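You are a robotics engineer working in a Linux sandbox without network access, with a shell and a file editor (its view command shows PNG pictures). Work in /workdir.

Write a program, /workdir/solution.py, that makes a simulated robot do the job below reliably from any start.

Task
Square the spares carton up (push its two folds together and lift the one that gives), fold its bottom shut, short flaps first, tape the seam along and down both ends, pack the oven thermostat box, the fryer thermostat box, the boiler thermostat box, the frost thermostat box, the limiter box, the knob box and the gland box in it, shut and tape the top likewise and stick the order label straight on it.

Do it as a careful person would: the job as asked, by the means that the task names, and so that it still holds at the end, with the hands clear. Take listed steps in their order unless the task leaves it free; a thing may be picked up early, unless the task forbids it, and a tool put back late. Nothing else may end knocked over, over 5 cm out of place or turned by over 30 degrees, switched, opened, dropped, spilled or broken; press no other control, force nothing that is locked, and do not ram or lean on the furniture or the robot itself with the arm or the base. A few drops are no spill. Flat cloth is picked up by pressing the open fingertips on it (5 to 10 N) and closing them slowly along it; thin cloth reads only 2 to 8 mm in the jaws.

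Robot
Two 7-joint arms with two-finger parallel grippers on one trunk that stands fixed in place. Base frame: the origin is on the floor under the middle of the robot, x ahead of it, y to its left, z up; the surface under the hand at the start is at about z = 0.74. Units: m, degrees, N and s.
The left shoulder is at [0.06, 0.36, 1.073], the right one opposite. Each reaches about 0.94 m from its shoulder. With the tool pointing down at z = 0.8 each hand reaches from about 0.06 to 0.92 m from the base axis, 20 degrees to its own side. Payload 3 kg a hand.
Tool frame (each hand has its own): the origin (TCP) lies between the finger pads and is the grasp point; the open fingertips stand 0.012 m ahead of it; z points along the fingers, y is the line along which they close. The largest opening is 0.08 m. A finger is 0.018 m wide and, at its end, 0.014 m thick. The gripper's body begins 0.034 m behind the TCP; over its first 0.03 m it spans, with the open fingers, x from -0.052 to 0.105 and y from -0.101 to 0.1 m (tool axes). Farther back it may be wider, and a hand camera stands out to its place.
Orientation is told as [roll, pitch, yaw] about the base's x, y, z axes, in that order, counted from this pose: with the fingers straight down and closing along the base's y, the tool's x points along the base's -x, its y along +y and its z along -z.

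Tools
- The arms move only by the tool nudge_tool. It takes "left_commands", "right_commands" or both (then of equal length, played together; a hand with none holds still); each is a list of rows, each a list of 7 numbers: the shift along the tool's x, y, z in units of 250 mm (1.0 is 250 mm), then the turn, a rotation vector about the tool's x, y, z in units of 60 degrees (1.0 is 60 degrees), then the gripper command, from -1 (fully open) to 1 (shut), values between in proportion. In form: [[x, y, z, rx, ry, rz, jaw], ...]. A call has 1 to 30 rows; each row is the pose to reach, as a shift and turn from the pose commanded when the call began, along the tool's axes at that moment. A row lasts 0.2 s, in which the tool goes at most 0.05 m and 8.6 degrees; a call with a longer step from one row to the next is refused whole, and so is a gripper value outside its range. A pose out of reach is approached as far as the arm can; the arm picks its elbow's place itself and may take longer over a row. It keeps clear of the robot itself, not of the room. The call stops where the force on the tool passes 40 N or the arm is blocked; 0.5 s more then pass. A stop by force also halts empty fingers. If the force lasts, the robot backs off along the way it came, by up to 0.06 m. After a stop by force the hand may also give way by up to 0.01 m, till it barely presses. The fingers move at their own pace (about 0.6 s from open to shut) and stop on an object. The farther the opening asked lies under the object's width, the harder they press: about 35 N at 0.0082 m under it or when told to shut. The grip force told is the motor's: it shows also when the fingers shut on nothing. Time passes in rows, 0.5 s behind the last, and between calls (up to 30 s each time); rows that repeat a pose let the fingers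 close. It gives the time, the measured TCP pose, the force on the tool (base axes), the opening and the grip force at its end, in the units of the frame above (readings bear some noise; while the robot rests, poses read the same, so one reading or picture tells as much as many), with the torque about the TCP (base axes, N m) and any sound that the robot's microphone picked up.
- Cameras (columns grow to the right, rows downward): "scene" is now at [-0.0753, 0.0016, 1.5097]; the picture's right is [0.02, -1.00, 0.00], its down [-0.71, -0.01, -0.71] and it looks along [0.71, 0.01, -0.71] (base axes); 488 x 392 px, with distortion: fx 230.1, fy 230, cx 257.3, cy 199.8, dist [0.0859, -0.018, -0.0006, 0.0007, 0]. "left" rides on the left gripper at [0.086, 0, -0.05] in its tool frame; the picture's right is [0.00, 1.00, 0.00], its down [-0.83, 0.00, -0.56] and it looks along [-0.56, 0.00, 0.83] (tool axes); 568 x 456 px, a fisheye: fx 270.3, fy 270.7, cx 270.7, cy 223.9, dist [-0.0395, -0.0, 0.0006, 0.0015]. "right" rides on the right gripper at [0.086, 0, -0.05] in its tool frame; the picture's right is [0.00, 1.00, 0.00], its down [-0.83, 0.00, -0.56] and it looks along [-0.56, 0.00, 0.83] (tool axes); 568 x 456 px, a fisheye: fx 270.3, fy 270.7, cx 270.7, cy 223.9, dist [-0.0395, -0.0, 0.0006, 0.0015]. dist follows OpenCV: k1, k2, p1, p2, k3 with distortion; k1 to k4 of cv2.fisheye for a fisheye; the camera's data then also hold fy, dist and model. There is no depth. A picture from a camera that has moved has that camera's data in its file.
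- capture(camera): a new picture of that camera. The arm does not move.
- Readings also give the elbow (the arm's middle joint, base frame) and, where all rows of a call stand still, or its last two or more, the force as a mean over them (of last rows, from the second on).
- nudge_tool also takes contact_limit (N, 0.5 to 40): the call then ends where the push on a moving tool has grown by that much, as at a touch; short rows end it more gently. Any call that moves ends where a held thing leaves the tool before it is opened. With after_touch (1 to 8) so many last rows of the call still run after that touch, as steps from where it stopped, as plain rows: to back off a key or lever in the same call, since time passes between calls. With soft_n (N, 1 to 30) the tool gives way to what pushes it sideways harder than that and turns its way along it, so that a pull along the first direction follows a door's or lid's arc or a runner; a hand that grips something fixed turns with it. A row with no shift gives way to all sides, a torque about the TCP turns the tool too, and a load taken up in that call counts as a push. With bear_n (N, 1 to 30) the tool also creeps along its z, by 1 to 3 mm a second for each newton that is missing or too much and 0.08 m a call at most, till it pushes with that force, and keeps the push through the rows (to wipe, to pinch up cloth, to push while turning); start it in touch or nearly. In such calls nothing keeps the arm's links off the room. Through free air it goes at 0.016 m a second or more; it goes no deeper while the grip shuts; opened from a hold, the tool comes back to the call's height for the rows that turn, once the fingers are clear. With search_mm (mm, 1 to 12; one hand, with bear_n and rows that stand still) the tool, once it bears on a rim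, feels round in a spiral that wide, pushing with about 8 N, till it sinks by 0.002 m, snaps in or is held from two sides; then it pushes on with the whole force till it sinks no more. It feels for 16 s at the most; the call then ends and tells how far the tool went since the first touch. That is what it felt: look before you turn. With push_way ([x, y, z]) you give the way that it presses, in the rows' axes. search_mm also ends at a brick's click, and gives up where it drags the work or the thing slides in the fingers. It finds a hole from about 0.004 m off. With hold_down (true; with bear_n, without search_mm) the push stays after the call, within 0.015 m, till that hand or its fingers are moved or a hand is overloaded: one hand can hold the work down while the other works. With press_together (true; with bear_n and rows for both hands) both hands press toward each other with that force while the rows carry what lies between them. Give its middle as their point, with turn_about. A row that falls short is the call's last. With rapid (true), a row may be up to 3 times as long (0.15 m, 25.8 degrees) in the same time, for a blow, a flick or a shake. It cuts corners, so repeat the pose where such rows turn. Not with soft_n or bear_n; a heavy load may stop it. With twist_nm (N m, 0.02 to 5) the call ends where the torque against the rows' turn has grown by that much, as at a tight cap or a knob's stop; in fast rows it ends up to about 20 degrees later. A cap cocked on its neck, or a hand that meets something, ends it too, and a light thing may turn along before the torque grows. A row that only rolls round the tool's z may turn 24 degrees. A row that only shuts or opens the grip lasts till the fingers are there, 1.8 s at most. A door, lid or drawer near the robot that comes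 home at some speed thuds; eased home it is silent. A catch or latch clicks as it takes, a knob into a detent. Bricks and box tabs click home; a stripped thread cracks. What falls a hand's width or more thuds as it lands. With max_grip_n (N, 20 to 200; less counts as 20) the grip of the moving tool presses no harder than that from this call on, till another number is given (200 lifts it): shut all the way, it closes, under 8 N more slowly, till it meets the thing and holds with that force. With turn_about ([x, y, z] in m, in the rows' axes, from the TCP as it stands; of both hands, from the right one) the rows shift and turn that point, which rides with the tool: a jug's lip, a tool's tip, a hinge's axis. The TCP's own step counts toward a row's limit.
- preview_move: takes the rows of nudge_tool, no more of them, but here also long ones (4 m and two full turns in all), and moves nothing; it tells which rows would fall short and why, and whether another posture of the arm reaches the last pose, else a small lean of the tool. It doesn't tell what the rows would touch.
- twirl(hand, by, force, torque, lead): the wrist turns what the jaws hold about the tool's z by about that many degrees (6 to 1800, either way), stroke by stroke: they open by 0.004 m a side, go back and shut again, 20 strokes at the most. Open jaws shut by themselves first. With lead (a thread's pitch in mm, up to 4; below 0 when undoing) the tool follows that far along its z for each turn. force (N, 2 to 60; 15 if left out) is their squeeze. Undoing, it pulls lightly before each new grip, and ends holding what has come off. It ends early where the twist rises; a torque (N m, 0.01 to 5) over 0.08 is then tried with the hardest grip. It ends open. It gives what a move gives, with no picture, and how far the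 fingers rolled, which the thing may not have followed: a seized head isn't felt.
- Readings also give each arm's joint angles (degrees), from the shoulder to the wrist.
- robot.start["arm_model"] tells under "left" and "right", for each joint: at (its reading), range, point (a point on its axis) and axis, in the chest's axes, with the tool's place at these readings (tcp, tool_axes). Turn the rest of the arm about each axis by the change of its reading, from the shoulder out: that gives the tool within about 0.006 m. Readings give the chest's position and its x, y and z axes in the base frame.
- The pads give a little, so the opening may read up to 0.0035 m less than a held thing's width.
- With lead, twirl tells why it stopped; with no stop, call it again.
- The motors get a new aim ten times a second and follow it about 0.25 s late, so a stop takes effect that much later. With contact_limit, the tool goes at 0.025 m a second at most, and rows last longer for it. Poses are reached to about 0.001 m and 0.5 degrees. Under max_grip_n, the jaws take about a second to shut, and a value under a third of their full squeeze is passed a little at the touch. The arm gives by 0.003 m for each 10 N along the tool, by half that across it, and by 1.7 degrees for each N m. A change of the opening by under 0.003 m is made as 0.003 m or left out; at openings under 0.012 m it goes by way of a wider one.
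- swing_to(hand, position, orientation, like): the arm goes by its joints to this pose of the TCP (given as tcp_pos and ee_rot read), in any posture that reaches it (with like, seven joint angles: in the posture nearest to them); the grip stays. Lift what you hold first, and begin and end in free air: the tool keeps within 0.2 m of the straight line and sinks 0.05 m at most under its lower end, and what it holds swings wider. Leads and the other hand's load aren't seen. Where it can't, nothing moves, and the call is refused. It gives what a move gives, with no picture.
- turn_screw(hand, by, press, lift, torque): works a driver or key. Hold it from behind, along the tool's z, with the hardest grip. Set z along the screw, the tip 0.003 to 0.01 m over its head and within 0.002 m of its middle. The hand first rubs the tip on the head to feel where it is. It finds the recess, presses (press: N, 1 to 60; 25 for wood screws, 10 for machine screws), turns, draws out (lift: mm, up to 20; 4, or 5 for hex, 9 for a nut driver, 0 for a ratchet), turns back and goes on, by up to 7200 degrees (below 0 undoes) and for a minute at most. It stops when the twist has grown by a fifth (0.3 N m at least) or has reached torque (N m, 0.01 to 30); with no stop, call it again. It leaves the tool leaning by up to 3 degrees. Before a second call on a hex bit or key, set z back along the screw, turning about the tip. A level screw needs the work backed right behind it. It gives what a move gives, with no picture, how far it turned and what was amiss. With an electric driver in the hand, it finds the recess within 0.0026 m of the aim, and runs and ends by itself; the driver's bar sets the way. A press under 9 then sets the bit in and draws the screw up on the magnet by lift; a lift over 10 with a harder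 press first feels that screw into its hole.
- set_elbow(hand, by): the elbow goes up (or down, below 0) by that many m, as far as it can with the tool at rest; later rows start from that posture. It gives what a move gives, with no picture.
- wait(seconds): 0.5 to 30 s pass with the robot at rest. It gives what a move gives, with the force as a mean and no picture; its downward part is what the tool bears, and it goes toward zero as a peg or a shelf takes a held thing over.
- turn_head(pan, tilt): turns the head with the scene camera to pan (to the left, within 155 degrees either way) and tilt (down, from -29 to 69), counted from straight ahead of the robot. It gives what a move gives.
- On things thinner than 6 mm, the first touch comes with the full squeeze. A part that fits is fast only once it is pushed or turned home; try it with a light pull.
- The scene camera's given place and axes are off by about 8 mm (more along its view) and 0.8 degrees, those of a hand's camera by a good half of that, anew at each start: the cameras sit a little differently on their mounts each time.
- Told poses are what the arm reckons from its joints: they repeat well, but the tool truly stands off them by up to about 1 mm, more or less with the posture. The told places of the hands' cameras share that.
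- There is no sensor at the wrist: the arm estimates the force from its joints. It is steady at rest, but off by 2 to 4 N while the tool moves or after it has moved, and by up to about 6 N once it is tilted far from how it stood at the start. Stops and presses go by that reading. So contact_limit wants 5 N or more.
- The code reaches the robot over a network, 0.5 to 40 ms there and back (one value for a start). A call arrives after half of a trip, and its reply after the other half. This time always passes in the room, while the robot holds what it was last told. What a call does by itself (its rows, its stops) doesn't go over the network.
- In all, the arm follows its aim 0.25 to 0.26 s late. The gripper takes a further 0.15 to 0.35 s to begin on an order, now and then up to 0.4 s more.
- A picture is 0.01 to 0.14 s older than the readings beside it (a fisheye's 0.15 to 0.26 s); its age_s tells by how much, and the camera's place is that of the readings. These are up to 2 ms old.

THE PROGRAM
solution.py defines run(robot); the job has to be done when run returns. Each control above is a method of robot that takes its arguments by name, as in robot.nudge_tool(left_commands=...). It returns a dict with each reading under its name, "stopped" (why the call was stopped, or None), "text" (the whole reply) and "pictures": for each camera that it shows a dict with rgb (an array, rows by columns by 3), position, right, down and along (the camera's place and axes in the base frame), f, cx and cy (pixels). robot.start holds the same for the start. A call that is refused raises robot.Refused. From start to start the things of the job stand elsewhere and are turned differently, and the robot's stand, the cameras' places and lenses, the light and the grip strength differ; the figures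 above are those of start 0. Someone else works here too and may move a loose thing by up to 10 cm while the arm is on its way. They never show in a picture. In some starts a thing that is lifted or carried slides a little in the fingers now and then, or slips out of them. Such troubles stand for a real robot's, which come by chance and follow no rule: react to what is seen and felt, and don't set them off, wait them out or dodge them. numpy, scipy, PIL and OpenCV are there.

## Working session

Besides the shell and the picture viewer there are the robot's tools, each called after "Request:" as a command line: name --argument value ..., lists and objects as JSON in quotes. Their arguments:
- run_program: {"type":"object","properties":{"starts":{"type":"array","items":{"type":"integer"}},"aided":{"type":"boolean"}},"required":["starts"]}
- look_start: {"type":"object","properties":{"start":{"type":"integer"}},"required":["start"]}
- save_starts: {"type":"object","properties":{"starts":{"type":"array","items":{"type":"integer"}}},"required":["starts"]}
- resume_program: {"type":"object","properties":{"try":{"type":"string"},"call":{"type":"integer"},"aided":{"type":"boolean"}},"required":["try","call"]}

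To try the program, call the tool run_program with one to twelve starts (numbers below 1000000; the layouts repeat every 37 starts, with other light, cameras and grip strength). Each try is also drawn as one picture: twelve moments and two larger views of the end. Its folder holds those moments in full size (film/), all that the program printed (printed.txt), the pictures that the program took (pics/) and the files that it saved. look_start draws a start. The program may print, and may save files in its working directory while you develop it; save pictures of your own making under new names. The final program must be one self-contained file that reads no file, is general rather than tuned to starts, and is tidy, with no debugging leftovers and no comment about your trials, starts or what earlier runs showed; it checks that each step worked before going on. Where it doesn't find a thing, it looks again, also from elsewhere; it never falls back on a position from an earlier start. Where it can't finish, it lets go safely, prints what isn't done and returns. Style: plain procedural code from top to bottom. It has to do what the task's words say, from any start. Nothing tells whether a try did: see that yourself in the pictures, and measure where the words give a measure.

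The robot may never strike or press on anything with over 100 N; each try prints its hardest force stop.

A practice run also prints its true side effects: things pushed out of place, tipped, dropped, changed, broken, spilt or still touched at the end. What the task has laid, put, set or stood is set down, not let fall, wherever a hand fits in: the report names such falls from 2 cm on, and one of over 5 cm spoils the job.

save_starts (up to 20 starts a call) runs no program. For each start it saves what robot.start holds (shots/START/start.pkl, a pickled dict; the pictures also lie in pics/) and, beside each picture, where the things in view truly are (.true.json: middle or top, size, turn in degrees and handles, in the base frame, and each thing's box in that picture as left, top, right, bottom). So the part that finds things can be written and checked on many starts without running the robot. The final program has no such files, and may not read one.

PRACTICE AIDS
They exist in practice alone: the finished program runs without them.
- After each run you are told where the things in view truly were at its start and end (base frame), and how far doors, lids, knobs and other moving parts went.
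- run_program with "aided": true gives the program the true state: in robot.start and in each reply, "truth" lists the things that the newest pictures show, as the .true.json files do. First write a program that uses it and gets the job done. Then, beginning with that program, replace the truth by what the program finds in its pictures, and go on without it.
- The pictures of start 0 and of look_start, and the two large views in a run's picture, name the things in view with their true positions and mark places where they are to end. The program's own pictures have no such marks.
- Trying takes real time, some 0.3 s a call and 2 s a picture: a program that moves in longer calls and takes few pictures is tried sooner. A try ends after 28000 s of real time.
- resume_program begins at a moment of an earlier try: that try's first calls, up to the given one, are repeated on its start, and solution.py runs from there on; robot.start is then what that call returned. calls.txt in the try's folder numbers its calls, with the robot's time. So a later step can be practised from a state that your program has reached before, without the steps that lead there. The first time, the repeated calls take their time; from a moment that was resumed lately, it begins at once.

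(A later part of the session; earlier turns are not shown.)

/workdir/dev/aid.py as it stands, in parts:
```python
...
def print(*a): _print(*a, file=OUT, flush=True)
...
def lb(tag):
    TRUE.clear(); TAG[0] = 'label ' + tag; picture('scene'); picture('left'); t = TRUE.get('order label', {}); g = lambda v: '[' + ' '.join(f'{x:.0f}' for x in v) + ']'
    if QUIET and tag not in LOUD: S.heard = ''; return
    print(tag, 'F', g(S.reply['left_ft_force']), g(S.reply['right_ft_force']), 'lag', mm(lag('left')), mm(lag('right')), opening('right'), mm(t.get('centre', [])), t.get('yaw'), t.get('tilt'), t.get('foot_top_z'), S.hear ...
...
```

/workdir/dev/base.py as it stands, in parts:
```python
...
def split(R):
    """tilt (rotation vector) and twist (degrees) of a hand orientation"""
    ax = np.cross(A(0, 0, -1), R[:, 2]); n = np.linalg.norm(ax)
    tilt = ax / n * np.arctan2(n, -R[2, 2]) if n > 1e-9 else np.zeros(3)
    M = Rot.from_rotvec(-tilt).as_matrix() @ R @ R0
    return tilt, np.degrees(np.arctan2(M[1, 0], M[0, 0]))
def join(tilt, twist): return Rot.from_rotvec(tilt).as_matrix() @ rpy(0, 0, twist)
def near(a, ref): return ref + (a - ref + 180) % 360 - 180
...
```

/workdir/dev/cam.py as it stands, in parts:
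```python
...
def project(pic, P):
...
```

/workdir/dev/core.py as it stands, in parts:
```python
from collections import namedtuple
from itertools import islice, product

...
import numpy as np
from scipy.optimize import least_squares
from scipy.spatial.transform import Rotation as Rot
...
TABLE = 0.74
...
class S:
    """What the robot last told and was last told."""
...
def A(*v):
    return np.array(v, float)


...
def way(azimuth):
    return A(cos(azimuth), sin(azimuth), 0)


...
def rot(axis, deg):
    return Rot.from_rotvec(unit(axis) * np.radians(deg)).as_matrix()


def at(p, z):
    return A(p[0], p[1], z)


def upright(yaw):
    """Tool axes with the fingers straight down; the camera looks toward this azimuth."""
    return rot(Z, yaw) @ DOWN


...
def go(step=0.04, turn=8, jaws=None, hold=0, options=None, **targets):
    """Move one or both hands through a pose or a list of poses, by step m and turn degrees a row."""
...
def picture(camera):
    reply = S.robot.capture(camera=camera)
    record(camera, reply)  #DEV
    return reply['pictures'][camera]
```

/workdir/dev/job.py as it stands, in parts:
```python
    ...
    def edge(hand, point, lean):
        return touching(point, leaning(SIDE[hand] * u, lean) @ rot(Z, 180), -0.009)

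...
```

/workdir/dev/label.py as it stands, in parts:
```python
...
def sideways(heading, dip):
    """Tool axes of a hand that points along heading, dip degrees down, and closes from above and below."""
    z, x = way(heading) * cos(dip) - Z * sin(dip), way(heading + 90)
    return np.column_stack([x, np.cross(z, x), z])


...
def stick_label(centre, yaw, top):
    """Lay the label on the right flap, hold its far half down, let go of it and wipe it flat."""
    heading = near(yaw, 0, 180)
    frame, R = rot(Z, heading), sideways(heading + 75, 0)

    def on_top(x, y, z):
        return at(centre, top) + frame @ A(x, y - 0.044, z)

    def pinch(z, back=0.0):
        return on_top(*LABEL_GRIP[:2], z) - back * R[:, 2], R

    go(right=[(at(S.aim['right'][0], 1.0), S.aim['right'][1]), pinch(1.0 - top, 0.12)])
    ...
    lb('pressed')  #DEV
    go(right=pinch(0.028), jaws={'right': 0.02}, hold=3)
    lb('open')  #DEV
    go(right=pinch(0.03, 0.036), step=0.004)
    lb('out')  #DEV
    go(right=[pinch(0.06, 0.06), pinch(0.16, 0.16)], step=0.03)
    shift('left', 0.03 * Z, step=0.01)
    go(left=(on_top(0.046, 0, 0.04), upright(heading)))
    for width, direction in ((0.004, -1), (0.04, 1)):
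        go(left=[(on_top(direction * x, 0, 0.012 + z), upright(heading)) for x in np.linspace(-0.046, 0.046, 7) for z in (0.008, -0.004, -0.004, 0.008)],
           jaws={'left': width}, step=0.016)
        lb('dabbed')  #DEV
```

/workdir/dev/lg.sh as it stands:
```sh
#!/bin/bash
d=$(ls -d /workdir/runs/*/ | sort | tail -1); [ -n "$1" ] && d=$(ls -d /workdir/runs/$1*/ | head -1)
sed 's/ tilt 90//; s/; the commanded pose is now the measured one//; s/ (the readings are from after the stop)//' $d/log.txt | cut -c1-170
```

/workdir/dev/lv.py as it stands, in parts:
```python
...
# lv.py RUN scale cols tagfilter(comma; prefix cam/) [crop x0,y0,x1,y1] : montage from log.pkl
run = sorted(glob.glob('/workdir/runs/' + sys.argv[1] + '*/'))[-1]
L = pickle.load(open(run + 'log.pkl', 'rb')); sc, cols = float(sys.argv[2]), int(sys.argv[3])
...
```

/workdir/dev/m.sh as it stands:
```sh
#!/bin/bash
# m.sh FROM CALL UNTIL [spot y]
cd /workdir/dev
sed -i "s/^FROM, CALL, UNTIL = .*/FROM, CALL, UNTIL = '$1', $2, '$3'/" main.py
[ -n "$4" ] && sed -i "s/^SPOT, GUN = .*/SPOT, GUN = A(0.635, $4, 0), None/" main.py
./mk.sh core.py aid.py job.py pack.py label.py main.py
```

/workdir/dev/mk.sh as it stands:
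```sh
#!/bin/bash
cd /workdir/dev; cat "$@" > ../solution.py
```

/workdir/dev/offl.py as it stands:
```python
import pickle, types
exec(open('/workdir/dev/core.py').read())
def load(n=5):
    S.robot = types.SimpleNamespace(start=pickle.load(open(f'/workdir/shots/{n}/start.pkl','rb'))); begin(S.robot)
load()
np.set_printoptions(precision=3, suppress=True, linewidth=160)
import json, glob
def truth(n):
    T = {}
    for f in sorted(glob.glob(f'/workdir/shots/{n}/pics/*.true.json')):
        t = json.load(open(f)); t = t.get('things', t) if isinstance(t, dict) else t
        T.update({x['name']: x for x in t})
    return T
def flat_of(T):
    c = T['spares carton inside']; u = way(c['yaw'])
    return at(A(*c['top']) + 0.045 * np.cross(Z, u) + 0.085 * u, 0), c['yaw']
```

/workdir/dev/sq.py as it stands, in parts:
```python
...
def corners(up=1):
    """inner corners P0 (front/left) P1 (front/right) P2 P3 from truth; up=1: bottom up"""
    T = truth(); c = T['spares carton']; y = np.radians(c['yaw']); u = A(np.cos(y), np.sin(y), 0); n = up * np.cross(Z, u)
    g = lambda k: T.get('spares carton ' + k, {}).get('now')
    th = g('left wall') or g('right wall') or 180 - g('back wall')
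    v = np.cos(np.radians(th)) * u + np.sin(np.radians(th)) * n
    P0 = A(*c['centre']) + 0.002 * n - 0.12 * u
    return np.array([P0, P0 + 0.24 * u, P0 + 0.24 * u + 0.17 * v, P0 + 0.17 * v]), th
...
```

View /workdir/view/a.png

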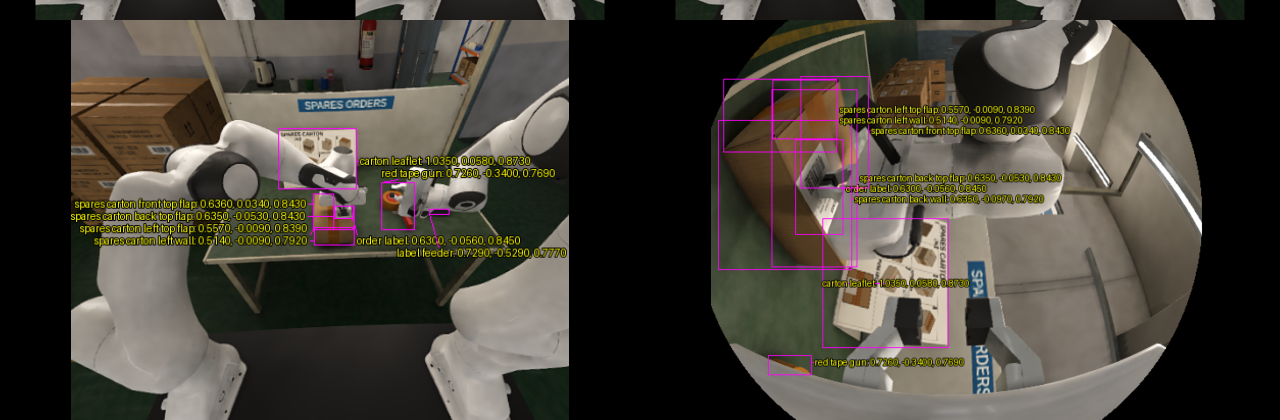

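```bash
cd /workdir/dev; python3 - <<'E'
s=open('label.py').read()
old=s[s.index("    for width, direction in"):]
new='''    for width, direction in ((0, -1), (0.04, 1)):
        go(left=[(on_top(direction * x, 0, 0.012 + z), upright(heading)) for x in np.linspace(-0.044, 0.044, 5) for z in (0.008, 0.004, 0, -0.003, -0.003, 0.008, 0.008)],
           jaws={'left': width}, step=0.024)
        lb('dabbed')  #DEV
'''
s=s.replace(old,new).replace("frame, R = rot(Z, heading), sideways(heading + 75, 0)","frame, R = rot(Z, heading), sideways(heading + 73.5, 0)").replace("y - 0.044","y - 0.039")
open('label.py','w').write(s)
E
./m.sh label 460 end -0.01
```

```text
(no output)
```

Request:
resume_program --try "090_start3" --call 460 --aided true

```text
start 3: the program ran to its end; ended at 836 s after 52 calls; force stops 0; side effects: none; picture: runs/091_start3/film.png
truly, at the start (base frame, m): spares carton middle [0.541, 0.021, 0.742], turned -86.0 degrees; oven thermostat box middle [0.521, 0.266, 0.76], turned -95.0 degrees; spares carton inside top [0.496, 0.018, 0.828], turned -86.0 degrees; fryer thermostat box middle [0.631, 0.237, 0.76], turned -100.0 degrees; boiler thermostat box middle [0.757, 0.014, 0.76], turned 98.0 degrees; frost thermostat box middle [0.531, 0.356, 0.76], turned -173.0 degrees; limiter box middle [0.628, 0.341, 0.758], turned 80.0 degrees; knob box middle [0.79, 0.166, 0.761], turned -110.0 degrees; gland box middle [0.755, 0.395, 0.755], turned 13.0 degrees; order label middle [0.703, -0.528, 0.815], turned -93.0 degrees; spares carton back top flap middle [0.648, -0.141, 0.752], turned to 0.0 degrees (shut 90.0, open 0.0); spares carton back wall middle [0.554, -0.148, 0.752], turned to 178.0 degrees (shut 90.0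, open 0.0); spares carton front top flap middle [0.634, 0.028, 0.742], turned to 0.0 degrees (shut 90.0, open 0.0); spares carton left top flap middle [0.628, 0.063, 0.749], turned to 0.0 degrees (shut 90.0, open 0.0); spares carton back bottom flap middle [0.46, -0.155, 0.752], turned to 0.0 degrees (shut 90.0, open 0.0); spares carton left wall middle [0.538, 0.056, 0.749], turned to 2.0 degrees (shut 90.0, open 0.0)
truly, at the end (base frame, m): spares carton middle [0.636, 0.078, 0.792], turned 0.0 degrees; order label middle [0.629, -0.051, 0.845], turned -92.0 degrees; red tape gun middle [0.726, -0.34, 0.769], turned 4.0 degrees; label feeder middle [0.729, -0.529, 0.777], turned -93.0 degrees; spares carton back wall middle [0.635, -0.096, 0.792], turned to 90.1 degrees (shut 90.0, open 0.0); spares carton front top flap middle [0.635, 0.034, 0.843], turned to 90.2 degrees (shut 90.0, open 0.0); spares carton back top flap middle [0.635, -0.053, 0.843], turned to 90.2 degrees (shut 90.0, open 0.0); spares carton left top flap middle [0.557, -0.009, 0.839], turned to 89.9 degrees (shut 90.0, open 0.0); spares carton right top flap middle [0.714, -0.01, 0.839], turned to 89.9 degrees (shut 90.0, open 0.0); spares carton left wall middle [0.513, -0.009, 0.792], turned to 89.9 degrees (shut 90.0, open 0.0)
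truly, parts that move: spares carton back top flap turns from 90 (shut) to 0 (open) degrees: 0 at the start, 0 to 90.2 on the way, 90.2 at the end; spares carton back wall turns from 90 (shut) to 0 (open) degrees: 178 at the start, 90.1 to 178 on the way, 90.1 at the end; spares carton front top flap turns from 90 (shut) to 0 (open) degrees: 0 at the start, 0 to 90.3 on the way, 90.2 at the end; spares carton left top flap turns from 90 (shut) to 0 (open) degrees: 0 at the start, 0 to 90 on the way, 89.9 at the end; spares carton back bottom flap turns from 90 (shut) to 0 (open) degrees: 0 at the start, 0 to 90 on the way, 90 at the end; spares carton left wall turns from 90 (shut) to 0 (open) degrees: 2 at the start, 2 to 89.9 on the way, 89.9 at the end; spares carton right top flap turns from 90 (shut) to 0 (open) degrees: 86.6 at the start, 86.6 to 90 on the way, 89.9 at the end; spares carton right wall turns from 90 (shut) to 0 (open) degrees: 89.9 at the start, 89.9 to 89.9 on the way, 89.9 at the end
```

```bash
cd /workdir/dev; ./lg.sh; python3 lv.py 086_start3 1 3 list
```

```text
== label call 460 t 766.7
   carton [635 -9 0] 0.0 89.9
   settle right [-44.  12.  42. 142.  99.  76. -62.] [ -3.   9.   0. 142. 102.  83. -61.]
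dabbed F [3 -0 -1] [2 1 0] lag [1 0 0] [0 -0 -0] 0.0203 [629 -51 845] -92.0 0 [0.845, 0.845] 
dabbed F [1 -1 -1] [2 2 0] lag [1 -0 0] [0 -0 -0] 0.0203 [629 -51 845] -92.0 0 [0.845, 0.845] 
done F [3 3 2] [1 2 0] lag [-0 0 0] [0 0 -0] 0.0798 [629 -51 845] -92.0 0 [0.845, 0.845] 
== end call 512 t 835.8
0:s/first 1:l/flat 2:l/flat 3:l/flat 4:r/flat 5:r/flat 6:r/flat 7:s/survey 8:l/survey 9:r/survey 10:l/box gland 11:s/placed 12:l/box fryer thermostat 13:s/placed 14:s/placed 15:s/open 16:s/open 17:s/open 18:s/open 19:s/open 20:s/open 21:s/clasp 22:s/rolled 23:s/down 24:s/eased 25:s/look 26:l/look 27:r/look 28:s/creased 29:s/look 30:l/look 31:r/look 32:s/curled 33:s/curled 34:s/curled 35:s/curled 36:s/curled 37:s/curled 38:s/look 39:l/look 40:r/look 41:s/curled 42:s/curled 43:s/curled 44:s/curled 45:s/curled 46:s/curled 47:s/look 48:l/look 49:r/look 50:s/turned 51:s/look 52:l/look 53:r/look 54:s/label 55:r/gun hover 56:s/gun gripped 57:s/gun lifted 58:l/gun start 59:s/tent 60:s/taped 61:s/gun back 62:s/look 63:l/look 64:r/look 65:s/clasp 66:s/lifted 67:s/over 68:s/down 69:s/flipped 70:s/look 71:l/look 72:r/look 73:s/splayed 74:s/splayed 75:s/look 76:l/look 77:r/look 78:s/turned 79:s/turned 80:l/turned 81:r/turned 82:l/box oven thermostat 83:s/look 84:r/look 85:l/held 86:s/set 87:l/inside 88:l/box fryer thermostat 89:s/look 90:r/look 91:l/held 92:s/set 93:l/inside 94:l/box boiler thermostat 95:s/look 96:r/look 97:l/held 98:s/set 99:l/inside 100:l/box frost thermostat 101:s/look 102:r/look 103:l/held 104:s/set 105:l/inside 106:l/box limiter 107:l/box limiter 108:l/box limiter 109:s/look 110:r/look 111:l/held 112:s/set 113:l/inside 114:l/box knob 115:s/look 116:r/look 117:l/held 118:s/set 119:l/inside 120:l/box gland 121:s/look 122:r/look 123:l/held 124:s/set 125:l/inside 126:s/look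 127:l/look 128:r/look 129:s/curled 130:s/curled 131:s/curled 132:s/curled 133:s/curled 134:s/curled 135:s/look 136:l/look 137:r/look 138:s/curled 139:s/curled 140:s/curled 141:s/curled 142:s/curled 143:s/curled 144:s/look 145:l/look 146:r/look 147:s/turned 148:s/look 149:l/look 150:r/look 151:s/label 152:r/gun hover 153:s/gun gripped 154:s/end
```

```bash
cd /workdir/dev
sed -i 's/heading + 73.5/heading + 74.3/' label.py
python3 lv.py 086_start14 1 3 list | tr ' ' '\n' | grep -E "l/(look|turned)" | tr '\n' ' '; python3 lv.py 086_start3 1.1 5 26,30,39,48,52,63,71,76,80,127,136,145,149,27,128 120,40,420,310
```

```text
26:l/look 30:l/look 39:l/look 48:l/look 52:l/look 63:l/look 71:l/look 76:l/look 80:l/turned 125:l/look 134:l/look 143:l/look 147:l/look /workdir/runs/086_start33/ (891, 1650, 3)
```

View /workdir/view/a.png

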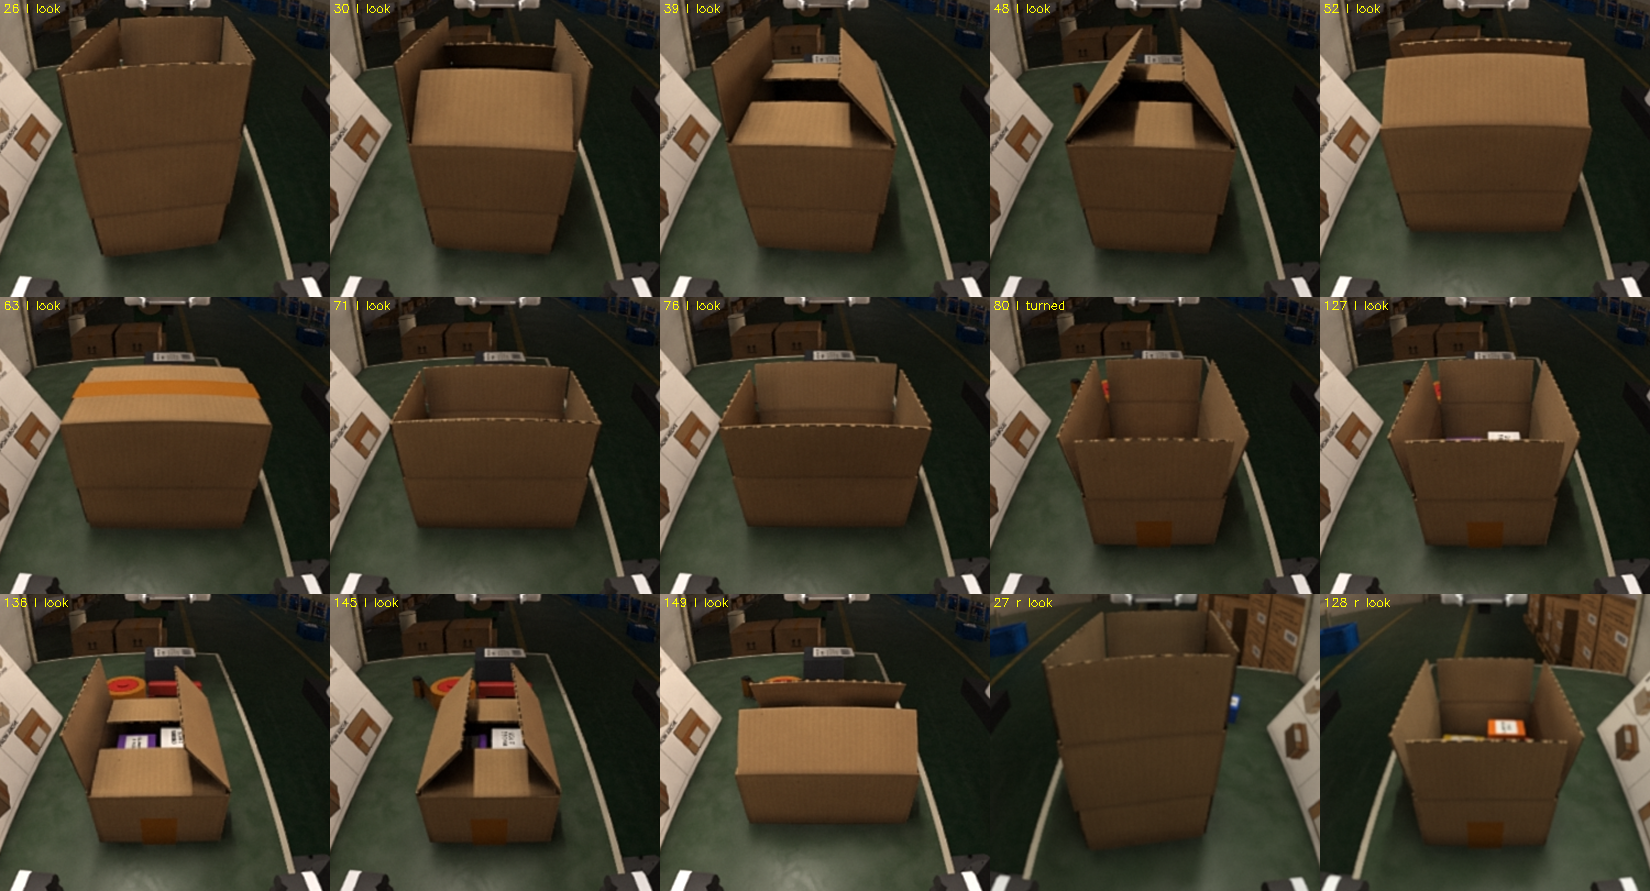

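```bash
cd /workdir/dev; sed -i "s|^run = sorted(glob.glob('/workdir/runs/' + sys.argv\[1\] + '\*/'))\[-1\]|run = sorted(glob.glob('/workdir/runs/' + sys.argv[1] + '*/'), key=len)[0]|" lv.py
cat > data.py <<'E'
import glob, pickle, json, os
def logs(*pats):
    for pat in pats:
        for f in sorted(glob.glob(f'/workdir/runs/{pat}/log.pkl')):
            yield f.split('/')[-2], pickle.load(open(f, 'rb'))
def things(e): return {t['name']: t for t in e['truth']}
def shot(n):
    s = pickle.load(open(f'/workdir/shots/{n}/start.pkl', 'rb')); return s['pictures'], truth(n)
E
cat > cs.py <<'E'
exec(open('offl.py').read()); exec(open('cam.py').read()); exec(open('data.py').read())
import matplotlib
E
python3 -c "import matplotlib" 2>&1 | tail -1
cat > cs.py <<'E'
exec(open('offl.py').read()); exec(open('cam.py').read()); exec(open('data.py').read())
def samp(pic, P):
    uv = project(pic, P); h, w = pic['rgb'].shape[:2]
    if (uv < 3).any() or (uv[:, 0] > w - 4).any() or (uv[:, 1] > h - 4).any(): return None
    return np.median(pic['rgb'][uv[:, 1].round().astype(int), uv[:, 0].round().astype(int)].astype(float), axis=0)
rows = {}
for run, L in logs('076_*', '086_*'):
    for e in L:
        T = things(e); pic = e['pic']
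        if e['cam'] == 'scene' or not (e['tag'] in ('flat', 'survey', 'gun hover') or e['tag'].startswith('box')): continue
        palm = np.median(pic['rgb'][-22:-4, 230:330].reshape(-1, 3), axis=0)
        rows.setdefault('palm', []).append((palm, palm))
        for k, t in T.items():
            if k.endswith(' box') and t['centre'][2] < 0.765:
                c = A(*t['centre']); s = A(*t['size']) / 2; Rr = rot(Z, t['yaw'])
                if np.linalg.norm(c - pic['position']) > 0.45: continue
                P = [c + Rr @ A(a * (s[0] - 0.004), b * (s[1] - 0.004), s[2]) for a, b in [(1, 0), (-1, 0), (0, 1), (0, -1), (1, 1), (-1, 1), (1, -1), (-1, -1)]]
                uv = project(pic, np.array(P))
                if (uv[:, 1] > 300).any() or (np.linalg.norm(uv - (pic['cx'], pic['cy']), axis=1) > 230).any(): continue
                px = pic['rgb'][uv[:, 1].round().astype(int), uv[:, 0].round().astype(int)].astype(float)
                sat = px.max(1) - px.min(1); v = px[np.argsort(sat)[-2]] if 'knob' not in k else px[np.argsort(px.sum(1))[-2]]
                rows.setdefault(k, []).append((v, palm))
        if e['tag'] == 'flat':
            m, yaw = flat_of(T)
            v = samp(pic, np.array([at(m, 0.753) + 0.04 * A(a, b, 0) for a in (-1, 0, 1) for b in (-1, 0, 1)])); rows.setdefault('card', []).append((v, palm))
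            v = samp(pic, np.array([at(m, 0.74) + 0.23 * a * way(yaw) + b * 0.03 * way(yaw + 90) for a in (-1, 1) for b in (-2, -1, 0, 1, 2)]))
            if v is not None: rows.setdefault('table', []).append((v, palm))
        if e['tag'] == 'gun hover':
            t = T['red tape gun']; c = A(*t['centre']); Rr = rot(Z, t['yaw'])
            rows.setdefault('handle', []).append((samp(pic, np.array([at(c + Rr @ A(x, -0.017, 0), 0.785) for x in np.linspace(-0.13, -0.06, 7)])), palm))
            rows.setdefault('roll', []).append((samp(pic, np.array([at(c + Rr @ A(0.036, 0.01, 0) + 0.046 * way(a), 0.793) for a in range(0, 360, 30)])), palm))
def hsv(v):
    return cv2.cvtColor(np.float32(v / 255).reshape(1, -1, 3), cv2.COLOR_RGB2HSV)[0]
for k, r in rows.items():
    r = [x for x in r if x[0] is not None]; v = np.array([x[0] for x in r]); p = np.array([x[1] for x in r])
    out = f'{k[:8]:8} n={len(v):3} med {np.median(v, 0)}'
    for w in (v, v / p * p.mean(1, keepdims=True)):
        h = hsv(w); h[:, 0] = near(h[:, 0], np.median(near(h[:, 0], h[0, 0])))
        q = np.percentile(h, [3, 50, 97], axis=0); out += f'  H {q[:, 0].round()} S {q[:, 1].round(2)} V {q[:, 2].round(2)}' if w is v else f' | H {q[:, 0].round()} S {q[:, 1].round(2)}'
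    print(out)
E
python3 cs.py
```

```text
ModuleNotFoundError: No module named 'matplotlib'
palm     n=140 med [139. 133. 122.]  H [26. 35. 64.] S [0.06 0.17 0.27] V [0.27 0.55 0.79] | H [0. 0. 0.] S [0. 0. 0.]
card     n= 60 med [142.  108.5  69. ]  H [28. 32. 36.] S [0.44 0.53 0.61] V [0.32 0.56 0.77] | H [25. 33. 37.] S [0.33 0.46 0.55]
table    n= 40 med [56.  62.5 47. ]  H [ 69.  86. 113.] S [0.21 0.27 0.34] V [0.11 0.25 0.38] | H [ 83. 115. 146.] S [0.18 0.21 0.29]
frost th n=  7 med [ 43. 136.  62.]  H [131. 132. 136.] S [0.66 0.7  0.79] V [0.33 0.53 0.65] | H [134. 136. 141.] S [0.67 0.71 0.81]
knob box n= 13 med [184. 175. 161.]  H [30. 37. 65.] S [0.04 0.12 0.19] V [0.54 0.72 0.94] | H [ 50. 216. 332.] S [0.01 0.04 0.14]
numpy/_core/fromnumeric.py:3860: RuntimeWarning: Mean of empty slice.
  return _methods._mean(a, axis=axis, dtype=dtype,
numpy/_core/_methods.py:144: RuntimeWarning: invalid value encountered in scalar divide
  ret = ret.dtype.type(ret / rcount)
Traceback (most recent call last):
  File "/workdir/dev/cs.py", line 37, in <module>
    for w in (v, v / p * p.mean(1, keepdims=True)):
                         ~~~~~~^^^^^^^^^^^^^^^^^^
numpy.exceptions.AxisError: axis 1 is out of bounds for array of dimension 1
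```

```bash
cd /workdir/dev; python3 lv.py 086_start14 0.8 4 0,7,8,9,1,2,10,55,58,85,87,123 
```

```text
/workdir/runs/086_start14/ (1095, 1816, 3)
```

View /workdir/view/a.png

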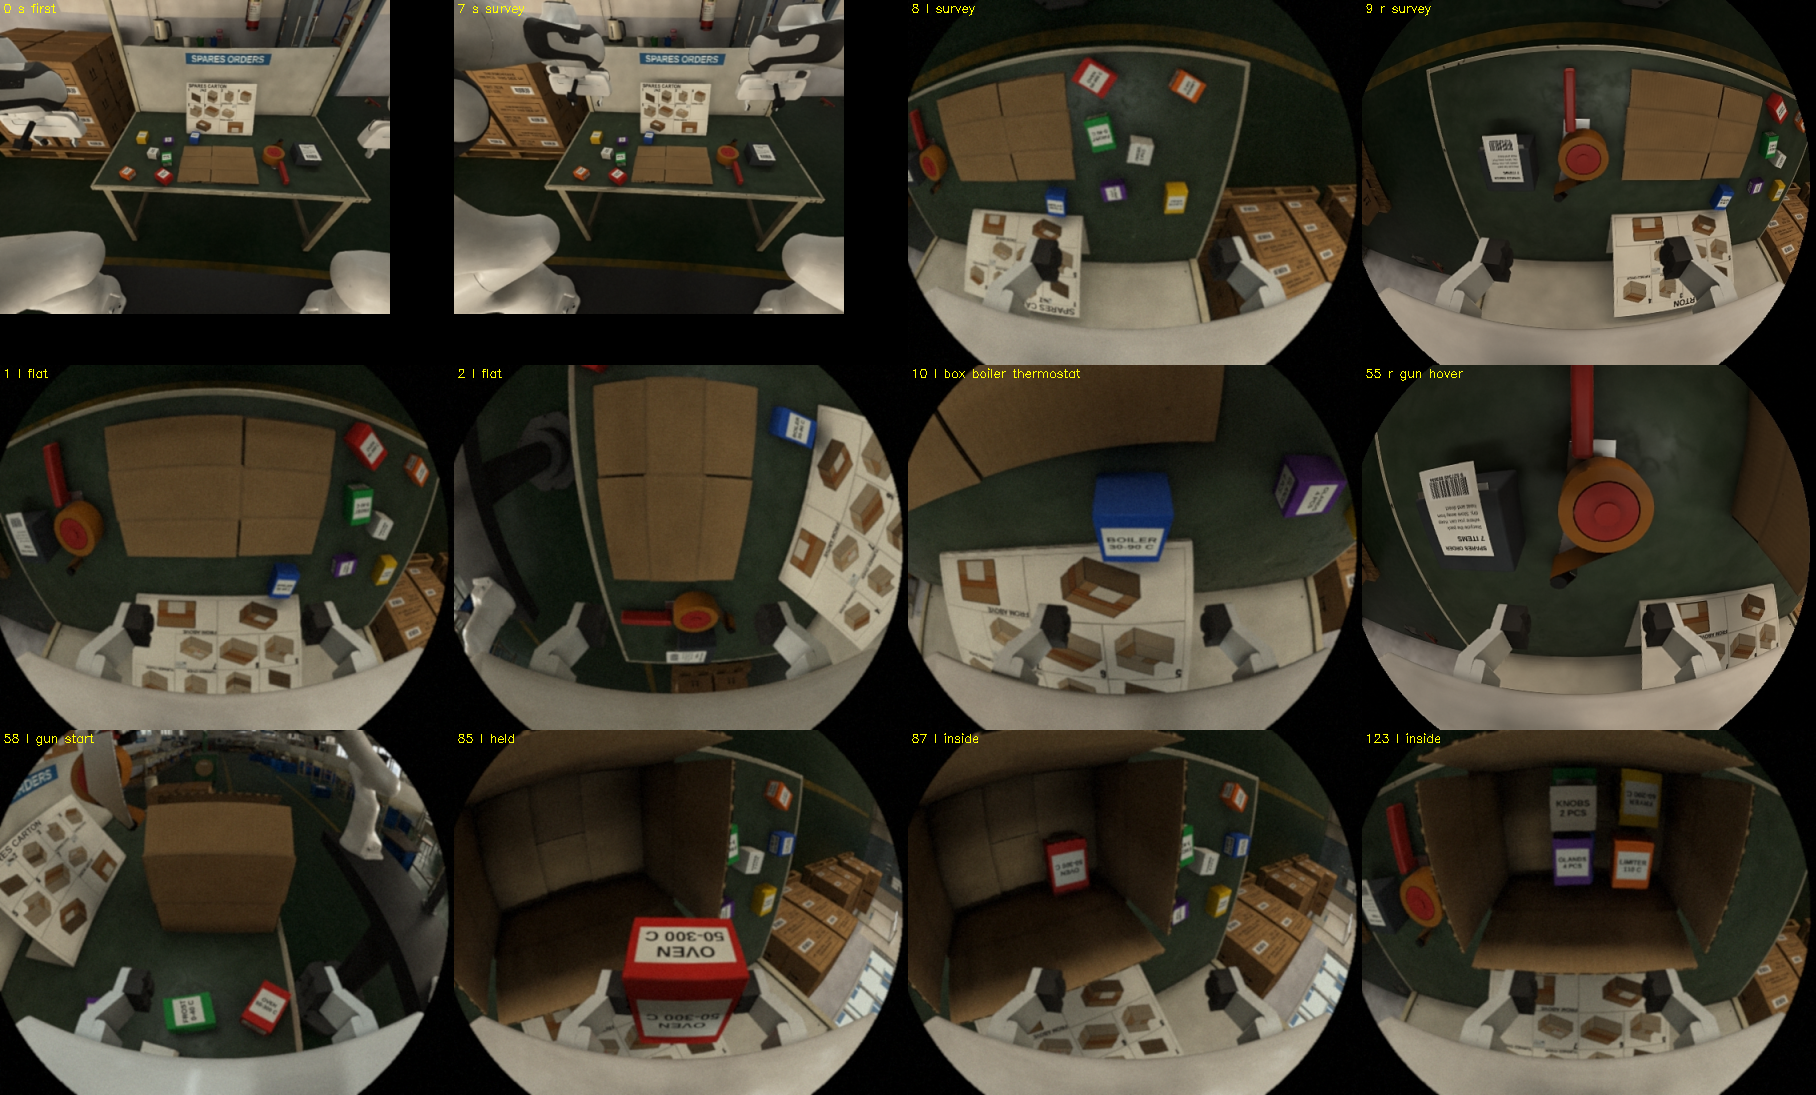

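```bash
cd /workdir/dev; sed -i 's/    r = \[x for x in r if x\[0\] is not None\]; v/    r = [x for x in r if x[0] is not None]\n    if not r: continue\n    v/; s/np.linspace(-0.13, -0.06, 7)/np.linspace(-0.09, -0.05, 7)/' cs.py; python3 cs.py 2>&1 | tail -14; python3 - <<'E'
exec(open('/workdir/dev/offl.py').read()); exec(open('/workdir/dev/data.py').read())
for k,t in truth(14).items():
    if 'flap' not in k or 'back' in k: print(k, {a:b for a,b in t.items() if a in ('centre','top','size','yaw')})
E
```

```text
palm     n=140 med [139. 133. 122.]  H [26. 35. 64.] S [0.06 0.17 0.27] V [0.27 0.55 0.79] | H [0. 0. 0.] S [0. 0. 0.]
card     n= 60 med [142.  108.5  69. ]  H [28. 32. 36.] S [0.44 0.53 0.61] V [0.32 0.56 0.77] | H [25. 33. 37.] S [0.33 0.46 0.55]
table    n= 40 med [56.  62.5 47. ]  H [ 69.  86. 113.] S [0.21 0.27 0.34] V [0.11 0.25 0.38] | H [ 83. 115. 146.] S [0.18 0.21 0.29]
frost th n=  7 med [ 43. 136.  62.]  H [131. 132. 136.] S [0.66 0.7  0.79] V [0.33 0.53 0.65] | H [134. 136. 141.] S [0.67 0.71 0.81]
knob box n= 13 med [184. 175. 161.]  H [30. 37. 65.] S [0.04 0.12 0.19] V [0.54 0.72 0.94] | H [ 50. 216. 332.] S [0.01 0.04 0.14]
handle   n= 13 med [134.  64.  62.]  H [3. 5. 6.] S [0.5  0.57 0.72] V [0.37 0.53 0.79] | H [356. 362. 363.] S [0.41 0.52 0.66]
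roll     n= 13 med [132.5  80.   35. ]  H [23. 31. 33.] S [0.73 0.76 0.82] V [0.4  0.52 0.7 ] | H [22. 32. 36.] S [0.7  0.72 0.78]
oven the n=  9 med [174.  39.  32.]  H [3. 4. 4.] S [0.79 0.81 0.87] V [0.41 0.68 0.78] | H [1. 2. 3.] S [0.75 0.78 0.83]
boiler t n= 13 med [ 41.  65. 133.]  H [219. 220. 222.] S [0.65 0.73 0.84] V [0.34 0.52 0.81] | H [221. 222. 224.] S [0.71 0.76 0.87]
fryer th n=  8 med [169.5 130.   10. ]  H [43. 44. 48.] S [0.83 0.94 0.97] V [0.38 0.66 0.9 ] | H [46. 49. 51.] S [0.79 0.93 0.96]
limiter  n= 15 med [214. 102.  31.]  H [21. 22. 25.] S [0.77 0.85 0.93] V [0.48 0.84 0.93] | H [21. 24. 25.] S [0.71 0.83 0.91]
gland bo n= 13 med [ 90.  50. 113.]  H [274. 280. 281.] S [0.49 0.53 0.62] V [0.24 0.44 0.73] | H [263. 264. 270.] S [0.54 0.58 0.68]
oven thermostat box {'centre': [0.564, 0.254, 0.76], 'size': [0.052, 0.074, 0.04], 'yaw': 146.0}
spares carton inside {'top': [0.64, 0.07, 0.828], 'size': [0.228, 0.158], 'yaw': -90.0}
fryer thermostat box {'centre': [0.869, 0.447, 0.76], 'size': [0.052, 0.074, 0.04], 'yaw': 91.0}
boiler thermostat box {'centre': [0.886, 0.128, 0.76], 'size': [0.052, 0.074, 0.04], 'yaw': 83.0}
frost thermostat box {'centre': [0.685, 0.262, 0.76], 'size': [0.052, 0.074, 0.04], 'yaw': -78.0}
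limiter box {'centre': [0.577, 0.44, 0.758], 'size': [0.046, 0.06, 0.036], 'yaw': -25.0}
knob box {'centre': [0.729, 0.347, 0.761], 'size': [0.048, 0.05, 0.042], 'yaw': 171.0}
gland box {'centre': [0.846, 0.286, 0.755], 'size': [0.046, 0.06, 0.03], 'yaw': 10.0}
order label {'centre': [0.725, -0.485, 0.815], 'size': [0.076, 0.114, 0.0], 'yaw': -90.0}
spares carton back bottom flap {'centre': [0.591, -0.1, 0.752]}
spares carton back wall {'centre': [0.685, -0.1, 0.752]}
spares carton back top flap {'centre': [0.779, -0.1, 0.752]}
red tape gun {'centre': [0.704, -0.325, 0.769], 'size': [0.307, 0.125, 0.058], 'yaw': 0.0}
spares carton left wall {'centre': [0.685, 0.105, 0.749]}
```

```bash
cd /workdir/dev; cat > vision.py <<'E'


# ---------------------------------------------------------------- seeing

COLOURS = {  # hue, saturation and brightness, each from and to
    'card': (10, 48, 0.36, 1, 0.05, 1), 'tape': (15, 40, 0.68, 1, 0.15, 1), 'white': (-180, 180, 0, 0.27, 0.36, 1),
    'red': (-15, 12, 0.42, 1, 0.1, 1), 'orange': (14, 28, 0.7, 1, 0.15, 1), 'yellow': (38, 60, 0.68, 1, 0.13, 1),
    'green': (118, 155, 0.5, 1, 0.1, 1), 'blue': (205, 238, 0.48, 1, 0.09, 1), 'purple': (250, 305, 0.34, 1, 0.08, 1)}
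Prism = namedtuple('Prism', 'colour corners edges')  # corners: one end face, then the other; edges: those to use, or None for all
Fit = namedtuple('Fit', 'values share')  # share: how much of the outline was seen where it should be


def view_of(camera, picture):
    rgb = cv2.GaussianBlur(picture['rgb'].astype(np.float32) / 255, (0, 0), 0.6)
    return SimpleNamespace(camera=camera, lens=picture, rgb=rgb, hsv=cv2.cvtColor(rgb, cv2.COLOR_RGB2HSV), masks={})


def placed(view, mounts=None):
    """The camera's place and axes, corrected for how it sits on its mount."""
    mount = (mounts or S.mounts).get(view.camera, np.zeros(6))
    axes = np.column_stack([view.lens[key] for key in ('right', 'down', 'along')])
    return view.lens['position'] + axes @ mount[:3], axes @ cv2.Rodrigues(mount[3:])[0]


def project(view, points, mounts=None):
    (eye, axes), lens = placed(view, mounts), view.lens
    q, k = (points - eye) @ axes, lens['dist']
    if lens['model'] == 'fisheye':
        off = np.hypot(q[..., 0], q[..., 1]) + 1e-9
        t = np.arctan2(off, q[..., 2])
        xy = q[..., :2] * (t * np.polyval([*k[3::-1], 1], t * t) / off)[..., None]
    else:
        a, b = np.moveaxis(np.clip(q[..., :2] / np.maximum(q[..., 2:], 1e-3), -1.4, 1.4), -1, 0)
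        r = a * a + b * b
        s = np.polyval([k[4], k[1], k[0], 1], r)
        xy = np.stack([a * s + 2 * k[2] * a * b + k[3] * (r + 2 * a * a), b * s + 2 * k[3] * a * b + k[2] * (r + 2 * b * b)], -1)
    return xy * A(lens['f'], lens['fy']) + A(lens['cx'], lens['cy'])


def in_sight(view, uv):
    """Which pixels lie in the picture and, for a hand's camera, within its round and clear of the palm."""
    rows, columns = view.rgb.shape[:2]
    inside = (uv > 3).all(-1) & (uv < (columns - 4, rows - 4)).all(-1)
    if view.camera == 'scene':
        return inside
    return inside & (np.linalg.norm(uv - (view.lens['cx'], view.lens['cy']), axis=-1) < 0.99 * view.lens['f']) & (uv[..., 1] < 0.82 * rows)


def sample(image, uv):
    return cv2.remap(image, uv.astype(np.float32), None, cv2.INTER_LINEAR)


def mask(view, colour):
    """How well each pixel matches a colour, from 0 to 1."""
    if colour not in view.masks:
        h0, h1, s0, s1, v0, _ = COLOURS[colour]
        hue, saturation, value = np.moveaxis(view.hsv, -1, 0)
        margins = [(h1 - h0) / 12 - np.abs(near(hue, (h0 + h1) / 2) - (h0 + h1) / 2) / 6 + (h1 - h0 == 360),
                   (saturation - s0) / 0.1 + (s0 == 0), (s1 - saturation) / 0.1 + (s1 == 1), (value / v0 - 1) / 0.5]
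        view.masks[colour] = np.clip(0.5 + np.min(margins, axis=0), 0, 1).astype(np.float32)
    return view.masks[colour]


def block(centre, yaw, size, z=TABLE):
    """The corners of a block that stands at height z."""
    foot = at(centre, z) + (A((1, -1, 0), (1, 1, 0), (-1, 1, 0), (-1, -1, 0)) * size / 2) @ rot(Z, yaw).T
    return np.vstack([foot, foot + size[2] * Z])


def outline(view, corners):
    """The edges of a prism that bound it in the picture, as pairs of corner numbers."""
    count, eye, middle = len(corners) // 2, placed(view)[0], corners.mean(0)
    ring, axis = np.arange(count), corners[count] - corners[0]
    normals = np.cross(corners[(ring + 1) % count] - corners[ring], axis)
    normals *= np.sign(((corners[ring] - middle) * normals).sum(1))[:, None]
    front = ((eye - corners[ring]) * normals).sum(1) > 0
    ends = (eye - corners[0]) @ axis < 0, (eye - corners[count]) @ axis > 0
    return ([(i + end * count, (i + 1) % count + end * count) for end in (0, 1) for i in ring if front[i] != ends[end]]
            + [(i, i + count) for i in ring if front[i] != front[i - 1]])


def edge_marks(view, prism, radius):
    """Points of a prism's outline (as weights of its corners), the outward normals, and where along them the picture has that edge."""
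    uv, weights = project(view, prism.corners), []
    for i, j in outline(view, prism.corners):
        if prism.edges is None or (i, j) in prism.edges:
            count = int(np.clip(np.linalg.norm(uv[i] - uv[j]) / 4, 1, 30))
            for t in 0.05 + 0.9 * (np.arange(count) + 0.5) / count:
                weights.append([(1 - s) * np.eye(len(uv))[i] + s * np.eye(len(uv))[j] for s in (t, t + 0.01)])
    weights = np.reshape(weights, (-1, 2, len(uv)))
    weights = weights[in_sight(view, project(view, weights[:, 0] @ prism.corners))]
    if not len(weights):
        return weights[:, 0], np.zeros((0, 2)), np.zeros(0), 0
    here, ahead = np.moveaxis(project(view, weights @ prism.corners), 1, 0)
    normals = (ahead - here)[:, ::-1] * (1, -1)
    inward = project(view, 0.99 * weights[:, 0] @ prism.corners + 0.01 * prism.corners.mean(0)) - here
    normals *= (-np.sign((normals * inward).sum(1)) / (np.linalg.norm(normals, axis=1) + 1e-9))[:, None]
    offsets = np.arange(-radius - 3, radius + 3.1, 0.5)
    line = here[:, None] + offsets[:, None] * normals[:, None]
    drop = correlate1d(sample(mask(view, prism.colour), line), [1, 1, 1, 1, 1, 0, 0, 0, -1, -1, -1, -1, -1], axis=1) / 5
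    best = np.argmax(np.where(np.abs(offsets) <= radius, drop - 0.15 * np.abs(offsets) / radius, -1), axis=1)
    steep = np.square(np.gradient(sample(view.rgb, line), axis=1)).sum(2) ** 2 * (np.abs(offsets - offsets[best][:, None]) <= 2) + 1e-20
    spots = (here * normals).sum(1) + steep @ offsets / steep.sum(1)
    found = drop[np.arange(len(best)), best] > 0.35
    return weights[found, 0], normals[found], spots[found], len(found)


def fit(views, model, start, spread, radii=(12, 5, 3), mounts=lambda values: None):
    """Adjust a model's values, from start and by about spread, until its outline lies on the edges in the pictures."""
    values = np.array(start, float)

    def misses(values):
        prisms = model(values)
        return np.concatenate([(project(view, weights @ prisms[k].corners, mounts(values)) * normals).sum(1) - spots
                               for view, k, weights, normals, spots, _ in marks])

    for radius in radii:
        S.mounts.update(mounts(values) or {})
        marks = [(view, k, *edge_marks(view, prism, radius)) for view in views for k, prism in enumerate(model(values))]
        for _ in range(4):
            miss = misses(values)
            slopes = np.column_stack([misses(values + 1e-3 * step) - miss for step in np.diag(spread)]) / 1e-3
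            trust = 1 / (1 + (miss / (radius / 4)) ** 2)
            values = values - spread * np.linalg.solve(slopes.T * trust @ slopes + np.eye(len(values)), slopes.T @ (trust * miss) + (values - start) / spread)
    S.mounts.update(mounts(values) or {})
    return Fit(values, (np.abs(misses(values)) < 1.5).sum() / max(12, sum(mark[-1] for mark in marks)))


def best_fit(views, model, starts, spread, enough=2, radii=(12, 5, 3)):
    """The best of the fits from several starts, or the first that is good enough."""
    best = Fit(None, -1)
    for start in starts:
        best = max(best, fit(views, model, start, spread, radii), key=lambda found: found.share)
        if best.share > enough:
            break
    return best


def patches(views, colour, z, size, area, count=3):
    """The middles of the patches of about this size that have most of a colour, at height z in an area (x from, to, y from, to)."""
    x, y = np.meshgrid(np.arange(*area[:2], 0.004), np.arange(*area[2:], 0.004))
    points = np.stack([x, y, np.full_like(x, z)], -1)
    pixels = [project(view, points) for view in views]
    match = sum(sample(mask(view, colour), uv) * in_sight(view, uv) for view, uv in zip(views, pixels))
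    match = cv2.GaussianBlur(match, (0, 0), size / 0.012, borderType=cv2.BORDER_CONSTANT) - cv2.GaussianBlur(match, (0, 0), size / 0.005)
    found = []
    while len(found) < count and match.max() > 0.04:
        found.append(at(points.reshape(-1, 3)[match.argmax()], 0))
        match[np.hypot(x - found[-1][0], y - found[-1][1]) < size] = 0
    return found
E
sed -i 's/^from itertools import islice, product/from itertools import islice, product\nfrom types import SimpleNamespace/; s/^from scipy.optimize import least_squares/from scipy.ndimage import correlate1d\nfrom scipy.optimize import least_squares/; s/    aim, jaw, heard = {}, {}, .*/    aim, jaw, mounts, heard = {}, {}, {}, '"''"'/' core.py
cat > vt.py <<'E'
import time
exec(open('/workdir/dev/offl.py').read()); exec(open('/workdir/dev/data.py').read()); exec(open('/workdir/dev/vision.py').read())
def V(e): return view_of(e['cam'], e['pic'])
def mm(v): return '[' + ' '.join(f'{1000 * x:.1f}' for x in v) + ']'
def draw(view, prisms, scale=2, crop=True, radius=3):
    im = cv2.resize(view.lens['rgb'][..., ::-1], None, fx=scale, fy=scale, interpolation=cv2.INTER_CUBIC); im = np.clip(255 * (im / 255.0) ** 0.7, 0, 255).astype(np.uint8); U = []
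    for p in prisms:
        for i, j in outline(view, p.corners):
            if p.edges is None or (i, j) in p.edges:
                uv = project(view, np.linspace(p.corners[i], p.corners[j], 14)); U.append(uv)
                for u in uv: cv2.circle(im, tuple(((u + 0.5) * scale - 0.5).round().astype(int)), 1, (255, 255, 0), -1)
    if crop and U:
        U = np.vstack(U); a = np.maximum((U.min(0) - 15) * scale, 0).astype(int); b = np.maximum((U.max(0) + 15) * scale, 30).astype(int); im = im[a[1]:b[1], a[0]:b[0]]
    return im
def sheet(ims, cols, size=None):
    if size: ims = [cv2.resize(i, None, fx=size / max(i.shape[:2]), fy=size / max(i.shape[:2]), interpolation=cv2.INTER_AREA) for i in ims if i.size]
    H = max(i.shape[0] for i in ims); W = max(i.shape[1] for i in ims)
    ims = [cv2.copyMakeBorder(i, 0, H - i.shape[0], 0, W - i.shape[1], cv2.BORDER_CONSTANT) for i in ims]
    while len(ims) % cols: ims.append(np.zeros_like(ims[0]))
    cv2.imwrite('/workdir/view/a.png', np.vstack([np.hstack(ims[i:i + cols]) for i in range(0, len(ims), cols)]))
E
cat > t_flat.py <<'E'
exec(open('vt.py').read())
def flat(v):
    return [Prism('card', block(v[:2], v[2], A(0.41 + v[3], 0.271 + v[4], 0.012), TABLE + 0.002), None)]
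ims = []
for run, L in logs('076_*', '086_*'):
    S.mounts.clear(); T = things(L[0]); m, yaw = flat_of(T); sc = V(L[0]); t0 = time.time()
    c = patches([sc], 'card', TABLE + 0.01, 0.27, (0.4, 0.92, -0.4, 0.45), 1)[0]
    f = best_fit([sc], flat, [[*c[:2], a, 0, 0] for a in range(-170, 0, 20)], A(0.05, 0.05, 20, 1e-5, 1e-5))
    views = [V(e) for e in L[:10] if e['tag'] in ('flat', 'first')]; cams = ['left', 'right', 'scene']
    mounts = lambda v: dict(zip(cams, v[5:].reshape(3, 6)))
    spread = np.r_[0.02, 0.02, 3, 0.003, 0.003, np.tile([0.003] * 3 + [0.005] * 3, 2), [0.006] * 3 + [0.01] * 3]
    g = fit(views, flat, np.r_[f.values, np.zeros(18)], spread, (14, 8, 4, 3), mounts)
    print(run, mm((c - m)[:2]), mm(f.values[:2] - m[:2]), f'{f.values[2] - yaw:.1f} {f.share:.2f} |', mm(g.values[:2] - m[:2]), f'{g.values[2] - yaw:.1f}', mm(g.values[3:5]), f'{g.share:.2f}', *[mm(S.mounts[k]) for k in cams[:2]], f'{time.time() - t0:.1f}s')
    if run == '086_start14': ims = [draw(v, flat(g.values)) for v in views[:6]]
sheet(ims, 3, 560)
E
python3 t_flat.py
```

```text
076_start0 [0.8 11.6] [7.7 4.9] 1.6 0.99 | [0.4 -0.5] 0.3 [-2.7 4.0] 0.82 [1.3 3.2 5.0 -1.5 1.7 0.3] [0.3 -1.2 2.1 -8.8 1.9 1.0] 0.4s
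076_start14 [-13.0 19.0] [-4.3 1.4] 1.7 0.97 | [0.3 -2.3] 0.0 [-7.9 0.6] 0.80 [-7.0 0.8 -3.5 2.0 -2.8 -2.5] [-3.8 0.0 -4.6 -11.4 -1.9 2.2] 0.3s
076_start21 [5.3 11.3] [4.9 8.5] 1.4 0.97 | [1.4 -0.8] -0.1 [-5.9 1.7] 0.82 [-2.0 1.3 -10.5 0.3 -2.1 6.0] [-4.1 -2.8 4.2 -5.8 4.4 -3.3] 0.3s
076_start3 [29.2 -0.3] [17.9 -18.2] 0.9 1.00 | [-0.4 -1.2] 0.8 [-6.4 1.6] 0.80 [1.1 1.1 1.1 8.6 1.4 -4.4] [2.9 -4.7 -5.5 -4.1 4.0 5.8] 0.4s
076_start33 [17.5 13.2] [6.1 12.2] -1.0 0.95 | [-1.3 -0.4] -0.5 [-7.6 0.8] 0.83 [0.0 4.4 -3.1 -2.4 -3.6 0.5] [2.8 -0.9 0.1 -5.9 4.9 0.5] 0.3s
076_start8 [10.6 4.5] [-1.8 20.0] -0.8 0.98 | [-1.9 -3.1] -0.2 [-5.2 2.6] 0.81 [0.0 4.2 -1.5 3.9 -1.0 -1.3] [-2.0 -7.3 -3.1 4.3 -0.9 1.5] 0.3s
086_start14 [-13.0 19.0] [-3.8 1.5] 1.5 0.97 | [0.5 -2.2] 0.1 [-7.7 0.7] 0.78 [-5.1 0.5 -3.3 0.4 -4.8 -6.5] [-4.1 0.3 -4.6 -10.9 -2.5 3.7] 0.4s
086_start21 [5.3 11.3] [4.9 8.5] 1.4 0.97 | [1.4 -1.0] -0.1 [-5.8 1.9] 0.81 [-1.8 1.1 -10.4 -0.3 -2.8 5.7] [-4.0 -2.6 4.4 -4.9 4.5 -3.6] 0.3s
086_start3 [29.2 -0.3] [17.9 -18.2] 0.9 1.00 | [-0.6 -1.3] 0.7 [-6.2 1.5] 0.78 [1.3 1.3 1.1 8.4 1.3 -5.1] [3.6 -5.0 -5.5 -5.0 3.2 5.5] 0.3s
086_start33 [17.5 13.2] [6.2 12.2] -1.0 0.95 | [-1.2 -0.7] -0.5 [-7.6 0.9] 0.82 [0.1 4.9 -3.0 -1.7 -3.5 0.8] [3.7 -0.5 0.3 -4.6 4.4 -0.4] 0.3s
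```

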